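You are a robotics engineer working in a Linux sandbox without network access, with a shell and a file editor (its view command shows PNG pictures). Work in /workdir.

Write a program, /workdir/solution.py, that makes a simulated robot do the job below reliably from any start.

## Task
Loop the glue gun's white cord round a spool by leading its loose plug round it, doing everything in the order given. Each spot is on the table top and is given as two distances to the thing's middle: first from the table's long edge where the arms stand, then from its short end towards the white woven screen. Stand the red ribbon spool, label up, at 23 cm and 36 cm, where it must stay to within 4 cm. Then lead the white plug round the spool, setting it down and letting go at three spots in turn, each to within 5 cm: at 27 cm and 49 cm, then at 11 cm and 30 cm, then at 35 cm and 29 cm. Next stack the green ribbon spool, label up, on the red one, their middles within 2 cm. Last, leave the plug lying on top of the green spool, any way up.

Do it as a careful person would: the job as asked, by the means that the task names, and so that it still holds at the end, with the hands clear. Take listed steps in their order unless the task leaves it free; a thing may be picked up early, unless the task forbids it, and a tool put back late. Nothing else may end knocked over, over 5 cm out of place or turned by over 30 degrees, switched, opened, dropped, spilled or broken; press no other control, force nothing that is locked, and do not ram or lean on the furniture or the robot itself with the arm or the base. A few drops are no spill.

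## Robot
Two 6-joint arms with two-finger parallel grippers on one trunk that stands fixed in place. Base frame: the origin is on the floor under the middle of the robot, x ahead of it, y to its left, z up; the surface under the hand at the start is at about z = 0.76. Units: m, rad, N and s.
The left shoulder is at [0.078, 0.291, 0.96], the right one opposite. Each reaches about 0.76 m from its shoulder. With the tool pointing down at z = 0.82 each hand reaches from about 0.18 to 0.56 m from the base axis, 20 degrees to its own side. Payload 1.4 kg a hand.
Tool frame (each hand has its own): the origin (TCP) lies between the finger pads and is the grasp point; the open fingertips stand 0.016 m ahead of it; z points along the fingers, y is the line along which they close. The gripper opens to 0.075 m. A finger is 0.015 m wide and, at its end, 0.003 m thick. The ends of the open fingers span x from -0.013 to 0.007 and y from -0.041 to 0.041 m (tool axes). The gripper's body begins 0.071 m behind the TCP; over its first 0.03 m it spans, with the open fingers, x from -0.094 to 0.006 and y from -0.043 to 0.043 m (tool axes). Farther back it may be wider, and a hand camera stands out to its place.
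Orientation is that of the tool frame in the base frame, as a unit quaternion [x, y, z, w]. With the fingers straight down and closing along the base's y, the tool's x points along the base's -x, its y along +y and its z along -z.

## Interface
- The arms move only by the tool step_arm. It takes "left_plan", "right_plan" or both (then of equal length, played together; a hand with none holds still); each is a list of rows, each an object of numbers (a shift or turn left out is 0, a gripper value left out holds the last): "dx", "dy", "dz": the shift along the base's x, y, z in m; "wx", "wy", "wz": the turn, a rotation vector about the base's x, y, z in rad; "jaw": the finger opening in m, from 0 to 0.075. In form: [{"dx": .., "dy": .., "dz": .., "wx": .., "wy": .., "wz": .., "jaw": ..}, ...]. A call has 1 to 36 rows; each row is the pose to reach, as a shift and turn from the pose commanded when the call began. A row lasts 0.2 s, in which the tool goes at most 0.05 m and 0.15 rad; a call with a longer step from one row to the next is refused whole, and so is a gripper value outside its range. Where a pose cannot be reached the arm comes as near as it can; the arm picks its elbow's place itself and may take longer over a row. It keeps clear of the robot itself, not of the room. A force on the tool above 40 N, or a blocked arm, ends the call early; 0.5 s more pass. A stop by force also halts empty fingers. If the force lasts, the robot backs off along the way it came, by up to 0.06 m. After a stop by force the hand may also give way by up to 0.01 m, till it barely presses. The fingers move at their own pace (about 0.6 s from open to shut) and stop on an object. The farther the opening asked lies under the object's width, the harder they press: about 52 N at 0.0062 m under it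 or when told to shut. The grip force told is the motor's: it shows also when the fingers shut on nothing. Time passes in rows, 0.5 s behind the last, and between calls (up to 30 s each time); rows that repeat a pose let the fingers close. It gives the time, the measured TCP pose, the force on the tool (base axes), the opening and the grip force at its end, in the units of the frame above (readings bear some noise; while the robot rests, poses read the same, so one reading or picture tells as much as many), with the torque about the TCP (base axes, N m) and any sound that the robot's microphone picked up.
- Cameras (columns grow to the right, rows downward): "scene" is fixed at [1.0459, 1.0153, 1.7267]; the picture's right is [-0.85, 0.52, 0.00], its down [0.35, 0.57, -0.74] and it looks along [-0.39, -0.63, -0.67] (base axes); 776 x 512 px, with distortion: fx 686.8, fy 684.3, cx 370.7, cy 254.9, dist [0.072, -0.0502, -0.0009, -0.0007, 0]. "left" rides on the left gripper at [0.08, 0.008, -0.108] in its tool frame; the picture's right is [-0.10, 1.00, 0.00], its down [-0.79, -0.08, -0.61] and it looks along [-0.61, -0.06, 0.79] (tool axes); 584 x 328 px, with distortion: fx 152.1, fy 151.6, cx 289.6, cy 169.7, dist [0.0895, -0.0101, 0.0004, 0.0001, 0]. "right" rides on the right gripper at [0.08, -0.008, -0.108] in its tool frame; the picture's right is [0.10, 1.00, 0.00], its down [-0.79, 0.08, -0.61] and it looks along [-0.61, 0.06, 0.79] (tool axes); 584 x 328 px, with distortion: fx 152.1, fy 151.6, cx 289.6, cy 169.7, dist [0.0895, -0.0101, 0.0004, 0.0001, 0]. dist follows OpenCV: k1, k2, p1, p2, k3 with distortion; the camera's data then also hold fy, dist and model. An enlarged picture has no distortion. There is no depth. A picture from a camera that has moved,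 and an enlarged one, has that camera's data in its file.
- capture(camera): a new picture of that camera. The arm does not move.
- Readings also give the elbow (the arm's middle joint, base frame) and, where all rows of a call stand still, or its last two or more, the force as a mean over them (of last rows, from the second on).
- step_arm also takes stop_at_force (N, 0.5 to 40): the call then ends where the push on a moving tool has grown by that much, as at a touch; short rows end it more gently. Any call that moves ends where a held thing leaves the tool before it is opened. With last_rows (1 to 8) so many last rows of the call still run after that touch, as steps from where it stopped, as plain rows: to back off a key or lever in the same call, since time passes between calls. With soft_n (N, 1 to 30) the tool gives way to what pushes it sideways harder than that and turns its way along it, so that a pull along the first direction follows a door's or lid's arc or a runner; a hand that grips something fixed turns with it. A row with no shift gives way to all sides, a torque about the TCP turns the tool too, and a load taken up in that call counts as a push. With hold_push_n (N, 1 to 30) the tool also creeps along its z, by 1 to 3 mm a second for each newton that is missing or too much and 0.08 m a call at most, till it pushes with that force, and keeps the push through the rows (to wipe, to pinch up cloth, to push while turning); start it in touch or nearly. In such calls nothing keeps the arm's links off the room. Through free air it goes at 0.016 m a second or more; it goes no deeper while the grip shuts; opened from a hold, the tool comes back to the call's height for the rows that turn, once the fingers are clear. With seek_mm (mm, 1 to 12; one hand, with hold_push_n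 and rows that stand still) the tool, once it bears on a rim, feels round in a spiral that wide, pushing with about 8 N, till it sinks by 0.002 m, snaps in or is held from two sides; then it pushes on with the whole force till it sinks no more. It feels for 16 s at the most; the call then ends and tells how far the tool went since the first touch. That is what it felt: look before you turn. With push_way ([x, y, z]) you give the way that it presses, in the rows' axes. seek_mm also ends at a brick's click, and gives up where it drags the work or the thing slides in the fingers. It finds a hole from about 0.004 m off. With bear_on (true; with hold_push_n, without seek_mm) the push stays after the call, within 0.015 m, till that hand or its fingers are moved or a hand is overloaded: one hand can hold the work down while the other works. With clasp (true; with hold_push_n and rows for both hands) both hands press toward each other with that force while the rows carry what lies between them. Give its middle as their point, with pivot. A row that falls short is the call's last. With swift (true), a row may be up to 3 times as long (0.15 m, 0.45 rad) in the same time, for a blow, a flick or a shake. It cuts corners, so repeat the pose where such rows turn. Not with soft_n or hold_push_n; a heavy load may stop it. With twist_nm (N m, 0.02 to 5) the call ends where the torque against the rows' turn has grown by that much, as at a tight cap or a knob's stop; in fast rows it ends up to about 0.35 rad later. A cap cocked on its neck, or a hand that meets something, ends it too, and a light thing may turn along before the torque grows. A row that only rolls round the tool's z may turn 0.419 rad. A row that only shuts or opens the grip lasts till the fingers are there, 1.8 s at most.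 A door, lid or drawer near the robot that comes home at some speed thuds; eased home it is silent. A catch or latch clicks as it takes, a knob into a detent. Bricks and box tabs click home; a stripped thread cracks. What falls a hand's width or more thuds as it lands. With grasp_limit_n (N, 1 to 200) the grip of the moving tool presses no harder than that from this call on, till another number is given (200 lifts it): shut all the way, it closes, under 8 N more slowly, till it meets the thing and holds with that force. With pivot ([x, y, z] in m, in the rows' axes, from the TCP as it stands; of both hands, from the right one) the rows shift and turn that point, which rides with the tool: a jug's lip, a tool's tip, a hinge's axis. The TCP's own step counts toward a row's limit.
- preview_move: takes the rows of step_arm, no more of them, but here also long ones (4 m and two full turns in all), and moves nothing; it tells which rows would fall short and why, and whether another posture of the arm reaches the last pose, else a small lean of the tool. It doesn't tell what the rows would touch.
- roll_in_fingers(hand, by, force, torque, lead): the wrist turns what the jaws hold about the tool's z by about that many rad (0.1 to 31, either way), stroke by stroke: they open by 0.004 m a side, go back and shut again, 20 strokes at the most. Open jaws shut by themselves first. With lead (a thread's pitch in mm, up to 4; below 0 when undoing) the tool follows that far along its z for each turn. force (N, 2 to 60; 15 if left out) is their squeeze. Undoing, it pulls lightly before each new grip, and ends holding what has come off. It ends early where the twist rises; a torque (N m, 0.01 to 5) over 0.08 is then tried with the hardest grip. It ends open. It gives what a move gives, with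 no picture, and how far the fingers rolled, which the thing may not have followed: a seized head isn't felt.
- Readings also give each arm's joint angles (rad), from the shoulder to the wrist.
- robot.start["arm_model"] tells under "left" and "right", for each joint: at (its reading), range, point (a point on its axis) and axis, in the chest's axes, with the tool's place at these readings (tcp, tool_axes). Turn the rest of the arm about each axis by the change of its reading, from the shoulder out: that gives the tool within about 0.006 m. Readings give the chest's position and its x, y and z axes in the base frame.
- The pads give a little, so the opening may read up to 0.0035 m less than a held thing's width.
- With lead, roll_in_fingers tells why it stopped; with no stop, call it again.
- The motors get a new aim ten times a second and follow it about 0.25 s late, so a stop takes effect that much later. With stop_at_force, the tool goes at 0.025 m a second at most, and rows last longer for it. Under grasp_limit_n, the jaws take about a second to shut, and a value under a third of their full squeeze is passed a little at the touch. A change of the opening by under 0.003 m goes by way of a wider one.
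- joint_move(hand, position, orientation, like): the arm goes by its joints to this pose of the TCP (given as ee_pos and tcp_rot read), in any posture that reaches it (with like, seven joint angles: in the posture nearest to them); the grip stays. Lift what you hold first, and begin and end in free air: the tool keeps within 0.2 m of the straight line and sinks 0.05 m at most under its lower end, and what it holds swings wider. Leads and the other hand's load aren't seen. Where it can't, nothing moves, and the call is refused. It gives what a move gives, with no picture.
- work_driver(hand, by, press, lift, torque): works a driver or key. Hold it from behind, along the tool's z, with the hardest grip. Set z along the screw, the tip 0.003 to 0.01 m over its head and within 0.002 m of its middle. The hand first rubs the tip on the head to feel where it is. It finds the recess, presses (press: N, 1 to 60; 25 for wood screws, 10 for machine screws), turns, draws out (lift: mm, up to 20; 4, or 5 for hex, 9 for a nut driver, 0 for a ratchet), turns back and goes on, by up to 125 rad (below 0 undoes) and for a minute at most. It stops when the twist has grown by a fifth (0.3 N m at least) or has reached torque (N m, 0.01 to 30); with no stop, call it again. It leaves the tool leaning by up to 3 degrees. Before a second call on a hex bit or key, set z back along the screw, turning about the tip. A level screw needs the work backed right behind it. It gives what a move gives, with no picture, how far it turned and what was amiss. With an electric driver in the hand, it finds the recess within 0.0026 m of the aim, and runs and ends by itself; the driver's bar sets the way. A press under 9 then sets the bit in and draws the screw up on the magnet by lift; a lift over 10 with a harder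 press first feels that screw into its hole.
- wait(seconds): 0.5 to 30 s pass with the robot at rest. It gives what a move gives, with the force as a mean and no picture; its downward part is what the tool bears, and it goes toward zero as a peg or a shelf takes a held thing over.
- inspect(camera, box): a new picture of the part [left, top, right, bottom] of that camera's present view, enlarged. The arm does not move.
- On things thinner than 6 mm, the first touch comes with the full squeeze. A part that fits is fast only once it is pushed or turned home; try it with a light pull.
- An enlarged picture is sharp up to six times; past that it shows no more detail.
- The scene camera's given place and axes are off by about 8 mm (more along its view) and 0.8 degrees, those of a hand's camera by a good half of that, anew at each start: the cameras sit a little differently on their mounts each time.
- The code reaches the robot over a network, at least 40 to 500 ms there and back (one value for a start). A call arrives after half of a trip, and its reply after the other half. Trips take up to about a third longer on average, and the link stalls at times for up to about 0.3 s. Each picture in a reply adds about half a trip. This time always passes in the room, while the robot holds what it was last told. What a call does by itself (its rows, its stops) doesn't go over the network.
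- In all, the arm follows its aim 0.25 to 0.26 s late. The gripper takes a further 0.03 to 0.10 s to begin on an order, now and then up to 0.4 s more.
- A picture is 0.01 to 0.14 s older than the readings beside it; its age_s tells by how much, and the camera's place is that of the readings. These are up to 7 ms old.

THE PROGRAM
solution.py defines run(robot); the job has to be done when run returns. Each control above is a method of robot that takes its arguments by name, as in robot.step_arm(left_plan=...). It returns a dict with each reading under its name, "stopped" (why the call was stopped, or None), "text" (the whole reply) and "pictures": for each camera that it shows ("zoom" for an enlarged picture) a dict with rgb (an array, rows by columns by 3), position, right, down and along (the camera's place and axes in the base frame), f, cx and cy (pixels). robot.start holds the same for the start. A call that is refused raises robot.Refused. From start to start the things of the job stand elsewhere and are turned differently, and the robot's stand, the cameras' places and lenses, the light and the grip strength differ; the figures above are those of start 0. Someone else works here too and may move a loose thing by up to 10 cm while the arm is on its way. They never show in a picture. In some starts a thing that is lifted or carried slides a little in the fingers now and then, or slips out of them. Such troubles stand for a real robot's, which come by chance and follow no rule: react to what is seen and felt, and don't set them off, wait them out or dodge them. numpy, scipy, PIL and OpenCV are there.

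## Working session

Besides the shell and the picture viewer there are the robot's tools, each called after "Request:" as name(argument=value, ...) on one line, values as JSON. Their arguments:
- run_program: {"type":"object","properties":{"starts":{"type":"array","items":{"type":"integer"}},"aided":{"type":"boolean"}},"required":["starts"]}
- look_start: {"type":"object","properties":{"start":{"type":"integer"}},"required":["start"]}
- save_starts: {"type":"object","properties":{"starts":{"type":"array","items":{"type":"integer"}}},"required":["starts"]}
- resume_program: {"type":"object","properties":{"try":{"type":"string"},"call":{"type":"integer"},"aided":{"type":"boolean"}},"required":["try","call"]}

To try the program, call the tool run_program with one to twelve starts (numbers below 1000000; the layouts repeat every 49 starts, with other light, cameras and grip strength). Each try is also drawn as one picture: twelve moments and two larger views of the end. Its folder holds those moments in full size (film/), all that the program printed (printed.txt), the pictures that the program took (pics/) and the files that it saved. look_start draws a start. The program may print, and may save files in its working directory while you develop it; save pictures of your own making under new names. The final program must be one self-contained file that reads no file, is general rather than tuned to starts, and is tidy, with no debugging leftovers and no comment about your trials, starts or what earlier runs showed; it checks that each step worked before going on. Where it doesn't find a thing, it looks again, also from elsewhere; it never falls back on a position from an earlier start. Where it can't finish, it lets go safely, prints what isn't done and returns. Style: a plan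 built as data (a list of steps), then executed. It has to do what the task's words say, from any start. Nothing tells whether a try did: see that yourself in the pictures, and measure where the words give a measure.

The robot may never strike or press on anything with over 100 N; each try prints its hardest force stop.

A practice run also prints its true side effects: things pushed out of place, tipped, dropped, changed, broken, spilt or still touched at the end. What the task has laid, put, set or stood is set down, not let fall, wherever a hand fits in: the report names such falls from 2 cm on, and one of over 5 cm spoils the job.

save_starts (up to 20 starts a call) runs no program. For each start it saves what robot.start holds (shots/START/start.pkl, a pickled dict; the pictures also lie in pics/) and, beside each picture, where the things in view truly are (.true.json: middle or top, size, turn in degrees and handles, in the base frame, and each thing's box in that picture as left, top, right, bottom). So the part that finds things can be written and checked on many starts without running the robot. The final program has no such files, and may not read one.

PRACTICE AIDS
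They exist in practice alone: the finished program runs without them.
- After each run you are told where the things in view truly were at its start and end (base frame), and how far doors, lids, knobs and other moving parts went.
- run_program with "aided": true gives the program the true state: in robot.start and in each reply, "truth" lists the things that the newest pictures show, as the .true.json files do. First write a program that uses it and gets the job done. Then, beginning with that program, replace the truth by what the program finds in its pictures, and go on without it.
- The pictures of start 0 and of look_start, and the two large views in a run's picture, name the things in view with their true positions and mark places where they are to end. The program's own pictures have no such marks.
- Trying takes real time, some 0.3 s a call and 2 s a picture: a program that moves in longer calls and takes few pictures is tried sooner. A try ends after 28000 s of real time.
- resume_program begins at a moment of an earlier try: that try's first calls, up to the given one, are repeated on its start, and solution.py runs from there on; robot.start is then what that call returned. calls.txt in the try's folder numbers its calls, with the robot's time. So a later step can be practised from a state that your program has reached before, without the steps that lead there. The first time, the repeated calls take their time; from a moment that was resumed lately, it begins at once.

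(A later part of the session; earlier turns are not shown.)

View /workdir/dev/a.png

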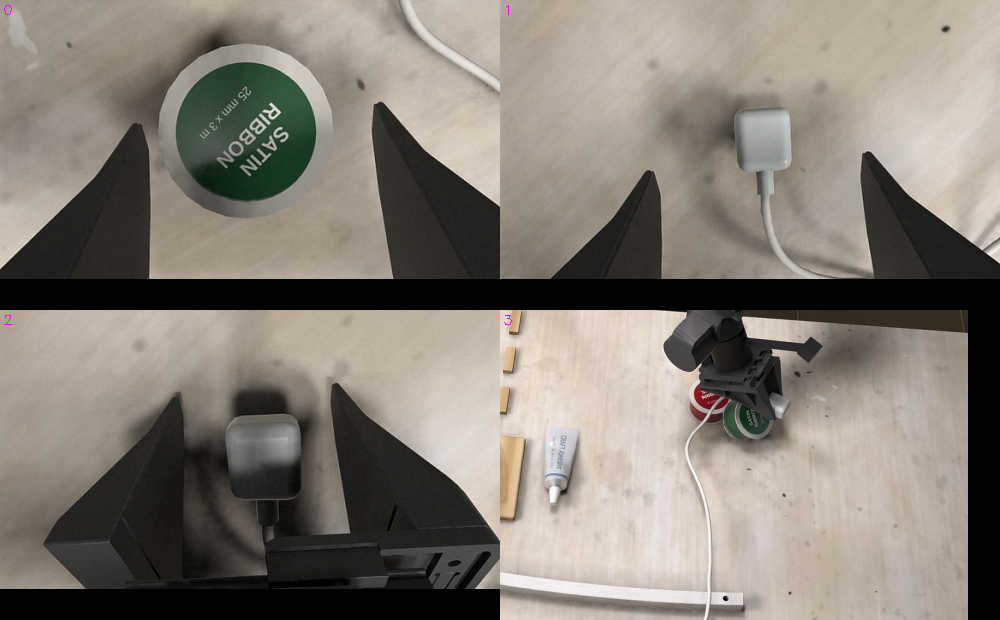

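```bash
cd /workdir && wc -l src/*.py dev/*.py && cat src/e_job.py
```

```text
    62 src/a_head.py
   207 src/b_view.py
   228 src/c_plug.py
   259 src/d_arm.py
   581 src/e_job.py
    13 dev/bias.py
    20 dev/br2.py
    17 dev/brief.py
   152 dev/c_plug_old.py
    34 dev/cal.py
    35 dev/cal2.py
    20 dev/cam.py
    17 dev/cand.py
     6 dev/cord.py
    90 dev/exp1.py
    19 dev/exp2.py
    41 dev/exp3.py
    20 dev/exp4.py
    24 dev/exp5.py
    13 dev/far.py
    24 dev/fd.py
    25 dev/feat.py
    12 dev/fits.py
    21 dev/fp.py
    13 dev/kin.py
    10 dev/lay.py
    26 dev/learn.py
    31 dev/lib0.py
    38 dev/lib1.py
    77 dev/lib2.py
    12 dev/m2.py
    20 dev/mk.py
    13 dev/mont.py
    20 dev/off.py
    21 dev/pb.py
    28 dev/pb2.py
    15 dev/ph.py
     8 dev/pk.py
    15 dev/plugset.py
    18 dev/probe.py
    24 dev/reach.py
    28 dev/rec.py
    11 dev/resume.py
    18 dev/sc.py
    22 dev/sheet.py
    17 dev/stages.py
    11 dev/t.py
    24 dev/tb.py
    27 dev/tp.py
    32 dev/tp2.py
    32 dev/tp3.py
     9 dev/tp4.py
    13 dev/tp5.py
     9 dev/truthplug.py
    23 dev/ts.py
    22 dev/tv.py
     9 dev/whole.py
    40 dev/x.py
    32 dev/zb.py
  2708 total
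# ---------------------------------------------------------------- the job

SPOOL_GRIP, SPOOL_FORCE = 0.011, 20  # how far under its top a spool is gripped, and how hard
PLUG_GRIP, PLUG_FORCE, PLUG_WIDTHS = np.array([-0.003, 0.0, 0.0]), 30, (0.018, 0.06)
STACK_Z = TABLE_Z + 2 * SPOOL_HEIGHT
Carry = namedtuple("Carry", "cost hand grasp rots")


class Unfinished(Exception):
    """A step could not be done."""


def clearance(pos, rot, obstacles):
    """Least distance from the open hand at these poses to the table and to upright cylinders."""
    outline = hand_outline(OPEN)
    points = pos[..., None, :] + outline @ np.swapaxes(rot, -1, -2)
    least = points[..., 2] - TABLE_Z - 0.1 * np.maximum(-outline[:, 2], 0)
    for top, radius in obstacles:
        least = np.minimum(least, outside(gap(points, top) - radius, points[..., 2] - top[2]) - 0.006)
    return least.min(-1)


def strain(hand, pos, rot, obstacles):
    """How awkward these poses are for a hand: 0 if easy, 10 or more if it can't take them."""
    spare = hand.reach.spare(pos, rot)
    cost = np.where(spare > 0.004, 20 * np.maximum(0.03 - spare, 0), 10.0)
    cost += 100 * np.maximum(0.002 - clearance(pos, rot, obstacles), 0)
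    return cost + 100 * np.maximum(0.015 - hand.reach.room(pos, rot), 0)


def back_off(rot):
    """The way out from a grip: back along the fingers and a little upwards."""
    return 0.02 * UP - 0.035 * rot[..., 2]


class Workplace:
    """The two hands, the table's measures and what is known of the things on it."""

    def __init__(self, robot):
        self.link = Link(robot)
        self.hands = [Hand(self.link, name) for name in ("left", "right")]
        self.corner = self.table_axes = None
        self.spools, self.plug = {}, None

    def spot(self, from_edge, from_end, height=0.0):
        return self.corner + np.array([from_edge, from_end]) @ self.table_axes + height * UP

    def obstacles(self, but=None):
        found = [(top, SPOOL_RADIUS) for colour, top in self.spools.items() if colour != but]
        if self.plug and but != "plug":
            found.append((self.plug.centre + 0.015 * UP, 0.025))
        return found

    def nearer_hand(self, point):
        return min(self.hands, key=lambda hand: gap(hand.reach.base, point))

    def park(self, hand):
        place = at_height(hand.reach.base * [1, 1.5, 1] + [0.16, 0, 0], 1.0)
        if np.linalg.norm(hand.aim[0] - place) > 0.05:
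            hand.travel(place, hand.reach.facing(place, 0.2), OPEN)

    def take_turn(self, hand):
        for other in self.hands:
            if other is not hand:
                self.park(other)

    def clear_hands(self):
        """Set down and let go of whatever is still held, and take both hands out of the way."""
        for hand in self.hands:
            if PLUG_WIDTHS[0] < hand.opening() < OPEN - 0.003:
                hand.touch_down(TABLE_Z + 0.026, 0.012)
                hand.set_jaw(OPEN)
            self.park(hand)

    def overlook(self, hand, point, side=0.0):
        """Bring a hand to where its camera looks steeply down on a point that lies so far to its side."""
        pitch, roll, ahead = grid(np.arange(-0.2, 1.1, 0.1), np.arange(-1.2, 1.21, 0.3), (0.02, 0.035))
        rots = tool_rotation(heading(point - hand.reach.base), pitch, 0.0, roll)
        pos = point - np.einsum("nij,jn->ni", rots, np.broadcast_arrays(ahead, side, 0.096))
        pos[:, 2] = np.maximum(pos[:, 2], max([TABLE_Z] + [top[2] for top, _ in self.obstacles()]) + 0.05)
        steepness = unit(pos + rots @ hand.mount[0] - point)[:, 2]
        best = np.argmin(strain(hand, pos, rots, []) - 5 * steepness + 0.4 * abs(roll) + 2 * np.maximum(-pitch, 0))
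        self.take_turn(hand)
        hand.travel(pos[best], rots[best], OPEN)

    def measure_edge(self, hand, inward, places):
        """Find an edge from above, looking along it, then measure it with the fingers close over it."""
        along = np.cross(UP, inward) * (1 if inward[1] else -1)
        rot = tool_rotation(heading(along), 0.0, 0.0, 0.0)
        for place in places:
            hand.travel(place, rot, OPEN)
            hand.look(hand.pose()[0], 0.05)
            rough = table_edge(hand.look(), inward, place + 0.1 * along, 0.25)
            if rough is None:
                continue
            over = place - rough[1] * ((place - rough[0]) @ rough[1] - 0.04)
            hand.travel(at_height(over, TABLE_Z + 0.06), rot)
            hand.look(hand.pose()[0], 0.05)
            edge = table_edge(hand.look(), inward, over + 0.03 * along, 0.14)
            if edge is not None:
                return over - edge[1] * ((over - edge[0]) @ edge[1]), edge[1]
        raise Unfinished("the table's edges were not found")

    def measure_table(self):
        hand = self.hands[0]
        self.take_turn(hand)
        places = np.array([[0.4, 0.4, 0.95], [0.34, 0.52, 0.98], [0.45, 0.3, 0.98]])
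        on_end, from_end = self.measure_edge(hand, -np.eye(3)[1], places)
        places = on_end * [0, 1, 0] + np.array([[0.28, -0.33, 0.95], [0.34, -0.25, 1.0], [0.24, -0.4, 1.0]])
        on_edge, inward = self.measure_edge(hand, np.eye(3)[0], places)
        inward = unit(inward + np.cross(UP, from_end))
        self.table_axes = np.array([inward, np.cross(inward, UP)])
        self.corner = at_height(on_edge + self.table_axes[1] * ((on_end - on_edge) @ self.table_axes[1]), TABLE_Z)
        note("corner", self.corner, np.degrees(heading(inward)))


class SpoolWork(Workplace):
    """Finding and moving the spools."""

    def search_views(self):
        """Pictures of the whole work place: the fixed camera's first, then the hands' from several places."""
        yield View(self.link.robot.capture(camera="scene")["pictures"]["scene"])
        for spot in ((0.2, 0.6), (0.22, 0.3), (0.34, 0.5), (0.3, 0.15), (0.12, 0.45), (0.3, 0.75)):
            place = self.spot(*spot, 0.19)
            hand = self.nearer_hand(place)
            self.take_turn(hand)
            hand.travel(place, hand.reach.facing(place, 0.15), OPEN)
            yield hand.look()

    def search_spool(self, colour):
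        """Look for a spool from one place after another, and make sure of it from close by."""
        for view in self.search_views():
            rough = spot_spool(view, colour, self.spot(0.27, 0.45, SPOOL_HEIGHT), (0.3, 0.45))
            if rough is not None:
                hand = self.nearer_hand(rough)
                self.overlook(hand, rough)
                self.spools[colour] = rough
                if self.see_spool(hand, colour, wide=True) is not None:
                    return
        raise Unfinished(f"the {colour} spool was not found")

    def see_spool(self, hand, colour, wide=False):
        """Measure a spool with the hand camera where it stands now: the middle of its top, or None if it is lost."""
        last = self.spools.pop(colour)
        for attempt in range(wide, 2):
            guess = spot_spool(hand.look(), colour, last, 0.16) if attempt else last
            for _ in range(2):
                top = None if guess is None else measure_spool(hand.look(guess, 0.06), colour, guess)
                note_spool(self, hand, colour, top)
                if top is not None and gap(top, guess) < 0.025:
                    self.spools[colour] = top
                    return top
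                guess = top
        return None

    def study_spool(self, hand, colour):
        """Take a hand over a spool and measure it; search for it if it is not there."""
        for _ in range(3):
            if colour not in self.spools:
                self.search_spool(colour)
            self.overlook(hand, self.spools[colour])
            if self.see_spool(hand, colour) is not None:
                return self.spools[colour]
        raise Unfinished(f"the {colour} spool could not be measured")

    def match_hands(self, colour):
        """Let both hands measure one spool, and take it that the truth lies between their measures."""
        for _ in range(3):
            tops = np.array([self.study_spool(hand, colour) for hand in self.hands[::-1]])
            if gap(*tops) < 0.05:
                self.spools[colour] = tops.mean(0)
                for hand, top in zip(self.hands[::-1], tops):
                    hand.correct((top - tops.mean(0)) * FLAT)
                note("bias", *[hand.bias for hand in self.hands])
                return
        raise Unfinished("the two hands' measures do not agree")

    def plan_spool(self, colour, goal):
        """The hand and its orientations for taking the spool and for standing its top at goal, or None."""
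        best = (5.0, None)
        lean, toward = np.meshgrid(np.arange(0, 0.9, 0.04), np.arange(-1.2, 1.21, 0.15), indexing="ij")
        for hand in self.hands:
            ends = []
            for top in (self.spools[colour], goal):
                rot = tool_rotation(heading(top - hand.reach.base) + toward, lean, 0.0, 0.0)
                pos = top - SPOOL_GRIP * UP + np.zeros_like(rot[..., 0])
                others = [other for other in self.obstacles(colour) if gap(other[0], top) > 0.03]
                cost = 0.4 * abs(toward) + np.maximum(*(strain(hand, pos + z * UP, rot, others) for z in (0.0, 0.05)))
                cost += 10 * (hand.reach.spare(pos + 0.04 * UP, rot) < 0.012)
                ends.append((cost.min(1), rot[np.arange(len(rot)), cost.argmin(1)]))
            total = ends[0][0] + ends[1][0] + lean[:, 0] + gap(self.spools[colour], hand.reach.base)
            if total.min() < best[0]:
                best = (total.min(), (hand, ends[0][1][total.argmin()], ends[1][1][total.argmin()]))
        return best[1]

    def hover_over(self, hand, colour, rot):
        """Measure a spool from just above with the hand so turned; True if it is about where it was thought."""
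        thought = self.spools[colour]
        self.take_turn(hand)
        hand.travel(thought + 0.05 * UP, rot, OPEN)
        top = self.see_spool(hand, colour)
        return top is not None and gap(top, thought) < 0.04

    def grip_spool(self, hand, colour, rot):
        """Centre the open fingers over the spool, lower them round it and shut them; True if they hold it."""
        if not self.hover_over(hand, colour, rot):
            return False
        planned = top = self.spools[colour]
        if hand.reach.spare(top + np.outer([-SPOOL_GRIP, 0.03], UP), np.array([rot, rot])).min() < 0.01:
            return False
        for _ in range(5):
            hover = top + 0.028 * UP
            if np.linalg.norm(hover - hand.pose()[0]) > 0.012:
                hand.follow([(hover, rot)], 0.015)
            hand.settle(hover, rot, (0.004, 0.0008, 0.005))
            top = self.see_spool(hand, colour)
            if top is None or gap(top, planned) > 0.03:
                return False
            off = (top - hand.pose()[0]) * FLAT @ rot
            if abs(off[1]) < 0.0013 and abs(off[0]) < 0.005:
                break
        if abs(off[1]) > 0.0025 or abs(off[0]) > 0.008:
            return False
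        grip = top - SPOOL_GRIP * UP
        hand.shift((grip - hand.pose()[0]) * UP, 0.008)
        for _ in range(3):
            short = (grip - hand.pose()[0])[2]
            if short > -0.003 or hand.aim[0][2] < grip[2] - 0.018:
                break
            hand.shift(short * UP)
        note("  at", hand.pose()[0] - grip, off)
        if hand.pose()[0][2] < grip[2] + 0.008:
            hand.set_jaw(0.0, SPOOL_FORCE)
            note("  opening", hand.opening())
            if hand.opening() > 2 * SPOOL_RADIUS - 0.006:
                return True
            hand.set_jaw(OPEN)
        hand.follow([(top + 0.05 * UP, rot)], 0.015)
        return False

    def carry_spool(self, hand, colour, goal, put, base=None):
        """Carry the gripped spool no higher than need be and stand it with its top at goal.

        A spool that it is to stand on is looked at on the way; if that has moved, this one is stood beside it.
        """
        start, (pos, rot) = self.spools[colour], hand.pose()
        held = rot.T @ (start - pos)
        passed = [top[2] for top, radius in self.obstacles(colour) if gap_to_way(top, start, goal) < radius + 0.055]
        lift = max(start[2], goal[2], *np.add(passed, SPOOL_HEIGHT)) + 0.02 - start[2] + pos[2]
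        hand.follow([(at_height(pos, lift), hand.aim[1])], 0.015, ease=True)
        if base and gap(start, goal) > 0.12:
            beside = goal + 0.12 * unit((start - goal) * FLAT)
            if hand.follow([(at_height(beside, lift), put)], 0.02, ease=True):
                top = self.see_spool(hand, base)
                if top is None or gap(top, goal) > 0.03:
                    goal = start
        end = goal - put @ held
        if hand.opening() > SPOOL_RADIUS:
            hand.follow([(at_height(end, lift), put)], 0.02, ease=True)
        if hand.opening() > SPOOL_RADIUS:
            hand.settle(at_height(end, lift), put, (0.003, 0.003, 0.01))
            hand.touch_down(end[2], 0.009)
        hand.set_jaw(OPEN)
        pos, rot = hand.pose()
        self.spools[colour] = at_height(pos + rot @ held, goal[2])
        hand.follow([(hand.aim[0] + 0.075 * UP, hand.aim[1])], 0.012, ease=True)
        return self.see_spool(hand, colour)

    def stand_spool(self, colour, spot, tolerance):
        """Move a spool until it is seen to stand at a spot; from one hand to the other if neither reaches both ends."""
        goal = self.spot(*spot, SPOOL_HEIGHT)
        for _ in range(8):
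            if colour not in self.spools:
                self.search_spool(colour)
            if gap(self.spools[colour], goal) < tolerance and abs(self.spools[colour] - goal)[2] < SPOOL_HEIGHT / 2:
                return
            relays = [self.spot(a, b, SPOOL_HEIGHT) for a in (0.2, 0.12) for b in (0.36, 0.26, 0.46)]
            free = [relay for relay in relays if all(gap(relay, top) > 0.09 for top, _ in self.obstacles())]
< truncated lines 340-383 >
...)
            if plan is None:
                self.stand_spool("green", aside, 0.03)
            elif self.hover_over(plan[0], "red", plan[2]) and self.grip_spool(plan[0], "green", plan[1]):
                self.carry_spool(plan[0], "green", self.spools["red"] + SPOOL_HEIGHT * UP, plan[2], base="red")
        raise Unfinished("the green spool would not stand on the red one")


class Job(SpoolWork):
    """Finding and moving the plug, and the job as a whole."""

    def __init__(self, robot):
        super().__init__(robot)
        self.plug_seen_by = self.plug_start = self.easy_heading = None
        self.plug_missed = False

    def plug_level(self):
        return self.plug.centre[2] - plug_extent(self.plug.rot, -UP)

    def locate_plug(self, hand, guess, within):
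        """Measure the plug from two sides with a hand's camera; True if both pictures show it near the guess."""
        levels = [TABLE_Z] + [top[2] for top in self.spools.values() if gap(top, guess) < 0.05 and guess[2] > top[2]]
        views, found, self.plug_seen_by = [], [], None
        for side in np.sign(hand.reach.base[1]) * np.array([-0.07, 0.07]):
            self.overlook(hand, guess, side)
            views.append(hand.look(guess, within + 0.035))
            plugs, level = max(((find_plug(views[-1], guess, within, level), level) for level in levels),
                               key=lambda option: option[0][0].score)
            note_plug(self, "FIND", views[-1], plugs[0])
            if plugs[0].score < PLUG_FAINT:
                return False
            found.append(plugs)
            guess, within, levels = plugs[0].centre, 0.03, [level]
        plug = agreed_plug(views, found, level)
        if plug is not None:
            self.plug, self.plug_seen_by = plug, hand
            note_plug(self, "PLUG", views[-1], plug)
        return plug is not None

    def search_plug(self, hand=None):
        """Look for the plug where it was last, then over the table outwards from there."""
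        last = self.plug.centre if self.plug else self.spot(0.4, 0.48, 0.025)
        if self.plug and self.locate_plug(hand or self.nearer_hand(last), last, 0.05):
            return
        spots = [self.spot(a, b, 0.025) for a, b in zip(*grid(np.arange(0.06, 0.55, 0.12), np.arange(0.06, 0.85, 0.12)))]
        tops = [top + 0.025 * UP for top in self.spools.values()]
        for spot in sorted([at_height(last, TABLE_Z + 0.025)] + spots + tops, key=lambda spot: gap(spot, last)):
            if self.locate_plug(self.nearer_hand(spot), spot, 0.08):
                return
        raise Unfinished("the plug was not found")

    def find_things(self):
        self.search_spool("green")
        self.search_spool("red")
        self.search_plug()
        self.plug_start, self.plug_seen_by = self.plug.centre, None

    def plug_grip(self):
        """The point at which to grip the plug as it lies, and the level direction in which the fingers close."""
        _, centre, rot = self.plug
        side = unit(np.cross(UP, rot[:, 1]) if abs(rot[2, 1]) < 0.7 else max(rot.T[::2], key=lambda a: -abs(a[2])) * FLAT)
        middle = centre + side * (plug_extent(rot, side) - plug_extent(rot, -side)) / 2
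        return middle + UP * np.clip(0.028 - plug_extent(rot, -UP), 0.0, 0.012), side

    def plug_way(self, places):
        """The grip's places for carrying the plug: up from where it lies, then a little above each of these."""
        grip = self.plug_grip()[0]
        first = at_height(grip, max(places[0][2], self.plug_level()))
        return np.array([first, *places]) + (grip[2] - self.plug_level() + 0.018) * UP

    def plan_carry(self, hand, places, turns):
        """The best grasp and orientations for carrying the plug over these places, turning it as told."""
        (grip, side), way, obstacles = self.plug_grip(), self.plug_way(places), self.obstacles("plug")
        flip, lean = grid([0, np.pi], np.arange(-1.2, 1.21, 0.1))
        square = tool_rotation(heading(side) + np.pi / 2 + flip, 0, 0, 0)
        square = Rotation.from_rotvec(np.outer(lean, side)).as_matrix() @ square
        twist, tip = grid(np.arange(-0.5, 0.51, 0.1), np.arange(-0.8, 0.81, 0.1))
        skews = Rotation.from_rotvec(np.outer(twist, UP) + np.outer(tip, np.cross(side, UP)))
        grasps = skews.as_matrix()[None] @ square[:, None]
        pos = grip - grasps @ PLUG_GRIP
        take = np.maximum(*(strain(hand, pos + part * back_off(grasps), grasps, obstacles) for part in (0.0, 0.8)))
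        take += skews.magnitude() + 2 * np.maximum(skews.magnitude() - 0.3, 0)

        extra = np.arange(-2.4, 2.41, 0.15)
        angles = np.r_[0.0, turns] + np.outer(extra, np.linspace(0, 1, len(way) + 1)[1:])
        rots = turn_z(angles)[None] @ square[:, None, None]
        strains = strain(hand, way - rots @ PLUG_GRIP, rots, obstacles)
        put = strains[..., -1] + 0.1 * np.minimum(strains[..., :-1], 3).sum(-1) + 0.8 * extra ** 2
        rolls = hand.reach.wrist_angles(way - rots @ PLUG_GRIP, rots)[..., 3]
        put += np.where((abs(np.diff(rolls)) < 2.5).all(-1), 0.0, np.inf)
        jump = abs(hand.reach.wrist_angles(pos, grasps)[..., 3, None] - rolls[:, None, :, 0]) > 2.5
        total = np.where(jump, np.inf, take[:, :, None] + put[:, None] + 0.4 * abs(lean)[:, None, None])
        i, j, k = np.unravel_index(total.argmin(), total.shape)
        note("  plan", hand.name, total.min(), np.degrees([lean[i], twist[j], tip[j], extra[k]]).round())
        return Carry(total.min(), hand, grasps[i, j], rots[i, k])

    def choose_carry(self, hands, places, turns):
        """The easiest carry by one of these hands, planned on that hand's own measure of the plug."""
        if self.plug_seen_by is None:
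            self.search_plug()
        carries = [self.plan_carry(hand, places, turns) for hand in hands]
        for carry in sorted(carries, key=lambda carry: carry.cost + 0.2 * (carry.hand is not self.plug_seen_by)):
            if carry.hand is not self.plug_seen_by:
                self.search_plug(carry.hand)
                carry = self.plan_carry(carry.hand, places, turns)
            if carry.cost < 10:
                return carry
        raise Unfinished("the plug is out of reach")

    def follow_plug(self, hand, within, height_doubt):
        """Renew the plug's place from where the hand stands now; True if it shows there, lying as before."""
        view = hand.look(self.plug.centre, within + 0.035)
        plug = track_plug(view, self.plug, within, self.plug_level())
        note_plug(self, "TRACK", view, plug)
        if plug.score < PLUG_FAINT or angle_between(plug.rot, self.plug.rot) > 0.6:
            return False
        doubt = np.array([0.012, 0.012, height_doubt])
        self.plug = self.plug._replace(centre=view.nearest(plug.centre, self.plug.centre, doubt))
        return True

    def grip_plug(self, hand, rot):
        """Bring the fingers round the plug's body, feel for the table beside it and shut them; True if they hold it."""
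        def hover(distance):
            return self.plug_grip()[0] - rot @ PLUG_GRIP + distance * back_off(rot)

        planned, level, self.plug_seen_by = self.plug.centre, self.plug_level(), None
        self.take_turn(hand)
        hand.travel(hover(1.5), rot, OPEN)
        seen = self.follow_plug(hand, 0.04, 0.012)
        if not (seen or self.plug_missed) or gap(self.plug.centre, planned) > 0.035:
            self.plug_missed = not seen
            return False
        self.plug_missed = False
        hand.follow([(hover(0.8), rot)])
        hand.settle(hover(0.8), rot, (0.005, 0.004, 0.006), 3)
        if level < TABLE_Z + 0.015:
            tips = (hand_outline(OPEN) @ rot.T)[:, 2].min()
            hand.shift(at_height(hover(0.0), TABLE_Z + 0.018 - tips) - hand.pose()[0])
            level = min(hand.touch_down(TABLE_Z + 0.005 - tips, 0.012) + tips, TABLE_Z + 0.024)
        self.plug = self.plug._replace(centre=self.plug.centre + (level - self.plug_level()) * UP)
        self.follow_plug(hand, 0.025, 0.003)
        hand.shift(hover(0.0) - hand.pose()[0])
        hand.settle(hover(0.0), rot, (0.003, 0.004, 0.003), 3)
        hand.set_jaw(0.0, PLUG_FORCE)
        note("  opening", hand.opening(), hand.pose()[0] - hover(0.0), "level", level - TABLE_Z)
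        if PLUG_WIDTHS[0] < hand.opening() < PLUG_WIDTHS[1]:
            return True
        self.let_go(hand)
        return False

    def let_go(self, hand):
        """Open the fingers slowly, so that the plug settles between them, and draw them back."""
        if hand.opening() > PLUG_WIDTHS[0]:
            hand.send([{"jaw": opening} for opening in np.repeat(np.arange(hand.opening() + 0.004, OPEN, 0.004), 2).tolist() + [OPEN]])
        hand.set_jaw(OPEN)
        hand.follow([(hand.aim[0] + 1.7 * back_off(hand.aim[1]), hand.aim[1])], ease=True)

    def carry_plug(self, carry, places):
        """Carry the plug over these places and set it down at the last; returns how many of them it got to."""
        hand, reached = carry.hand, -1
        if not self.grip_plug(hand, carry.grasp):
            return 0
        way = self.plug_way(places)
        for pose in zip(way - carry.rots @ PLUG_GRIP, carry.rots):
            hand.follow([pose], 0.02, ease=True)
            note_way(self, hand, reached + 1, pose)
            if hand.opening() < PLUG_WIDTHS[0]:
                self.plug = self.plug._replace(centre=at_height(hand.pose()[0], TABLE_Z + 0.025))
                break
            reached += 1
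        else:
            hand.settle(*pose, (0.004, 0.004, 0.01), 2)
            hand.touch_down(pose[0][2] - 0.018, 0.01)
            self.plug = self.plug._replace(centre=at_height(hand.pose()[0], places[-1][2] + 0.025))
        note_held(self, hand)
        self.let_go(hand)
        self.search_plug(hand)
        return max(reached, 0)

    def lead_plug(self, spot, route):
        """Lead the plug along a route (spots, heights and turns in degrees) until it is seen lying at the spot."""
        goal = self.spot(*spot)
        places, turns = [self.spot(*row[:3]) for row in route], np.radians([row[3] for row in route])
        for attempt in range(8):
            done = self.carry_plug(self.choose_carry(self.hands, places, turns), places)
            miss = (goal - self.plug.centre) * FLAT
            note("  miss", miss)
            if done < len(places):
                places, turns = places[done:], turns[done:] - np.r_[0, turns][done]
            elif gap(miss, 0.0) < min(0.025 + 0.004 * attempt, 0.04) and self.plug_level() < TABLE_Z + 0.02:
                if self.easy_heading is None:
                    self.easy_heading = heading(self.plug.rot[:, 1]) - 0.35
                return
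            else:
                lift = (0.06 if gap_to_way(self.spools["red"], self.plug.centre, goal) < 0.07 else 0.0) * UP
                places, turns = [goal + 0.03 * unit(miss) + lift, goal + 0.012 * unit(miss)], np.zeros(2)
        raise Unfinished("the plug would not stay at its spot")

    def plug_on_top(self, within):
        top = self.spools["green"]
        return gap(self.plug.centre, top) < within and abs(self.plug_level() - top[2]) < 0.018

    def lay_plug(self, spot, aside, rest):
        """Lay the plug on the stack, after drawing slack into the cord, until it is seen to stay there."""
        for attempt in range(6):
            if self.plug_seen_by is None:
                self.search_plug()
            top = self.spools["green"]
            pull = unit((self.plug_start - top) * FLAT)
            turn = np.clip(wrap(self.easy_heading - heading(self.plug.rot[:, 1])), -0.8, 0.8) if attempt == 0 else 0.0
            sway = pull + (self.plug.rot[2, 2] > 0.7) * unit(turn_z(turn) @ self.plug.rot[:, 1] * FLAT)
            route = np.array([(self.plug.centre - top) * FLAT + 0.07 * UP, 0.1 * UP - 0.08 * pull, 0.01 * UP - 0.007 * sway, -0.007 * sway])
            carry = self.choose_carry(self.hands, top + route, [0.0, turn, turn, turn])
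            if self.plug_on_top(0.06) or self.hover_over(carry.hand, "green", carry.rots[-1]):
                self.carry_plug(carry, self.spools["green"] + route)
            self.study_spool(carry.hand, "green")
            offset = self.stack_offset(carry.hand)
            if offset is None or gap(offset, 0.0) > 0.017 or gap(self.spools["red"], self.spot(*spot)) > 0.036:
                if "green" in self.spools and gap(self.plug.centre, self.spools["green"]) < 0.07:
                    self.lead_plug(rest, [(*rest, 0.1, 0), (*rest, 0.0, 0)])
                self.stack_spools(spot, aside)
            elif self.locate_plug(carry.hand, self.plug.centre, 0.04):
                self.see_spool(carry.hand, "green")
                note("  on top?", self.plug.centre - self.spools.get("green", 0), self.plug_level())
                if "green" in self.spools and self.plug_on_top(0.03):
                    return
                self.study_spool(carry.hand, "green")
        raise Unfinished("the plug would not stay on the green spool")


# Spots: from the table's long edge and from its short end. Routes add the plug's height and its turn in degrees.
RED_SPOT, HANDOVER_SPOT, ASIDE_SPOT = (0.23, 0.36), (0.16, 0.4), (0.24, 0.08)
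PLUG_SPOTS = [(0.27, 0.49), (0.11, 0.30), (0.35, 0.29)]
PLAN = [
    ("measure the table", Job.measure_table, {}),
    ("find the spools and the plug", Job.find_things, {}),
    ("stand the green spool between the hands", Job.stand_spool, dict(colour="green", spot=HANDOVER_SPOT, tolerance=0.04)),
    ("match the hands' measures", Job.match_hands, dict(colour="green")),
    ("stand the green spool out of the cord's way", Job.stand_spool, dict(colour="green", spot=ASIDE_SPOT, tolerance=0.04)),
    ("stand the red spool at its spot", Job.stand_spool, dict(colour="red", spot=RED_SPOT, tolerance=0.012)),
    ("lead the plug to the first spot", Job.lead_plug, dict(spot=PLUG_SPOTS[0], route=[
        (0.31, 0.5, 0.01, 0), (0.2, 0.51, 0.01, -5), (0.26, 0.5, 0.0, -15)])),
    ("lead the plug to the second spot", Job.lead_plug, dict(spot=PLUG_SPOTS[1], route=[
        (0.13, 0.45, 0.16, -10), (0.06, 0.28, 0.14, -25), (0.105, 0.3, 0.0, -25)])),
    ("lead the plug to the third spot", Job.lead_plug, dict(spot=PLUG_SPOTS[2], route=[
        (0.11, 0.28, 0.18, 0), (0.23, 0.21, 0.16, -5), (0.37, 0.27, 0.1, -10), (0.36, 0.285, 0.0, -10)])),
    ("stack the green spool on the red one", Job.stack_spools, dict(spot=RED_SPOT, aside=ASIDE_SPOT)),
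    ("lay the plug on the green spool", Job.lay_plug, dict(spot=RED_SPOT, aside=ASIDE_SPOT, rest=PLUG_SPOTS[2])),
]


def run(robot):
    job = Job(robot)
    for done, (_, step, details) in enumerate(PLAN):
        try:
            step(job, **details)
        except (Unfinished, robot.Refused) as trouble:
            print(f"Stopped: {trouble}. Not done: {'; '.join(name for name, _, _ in PLAN[done:])}.")
            break
    job.clear_hands()
```

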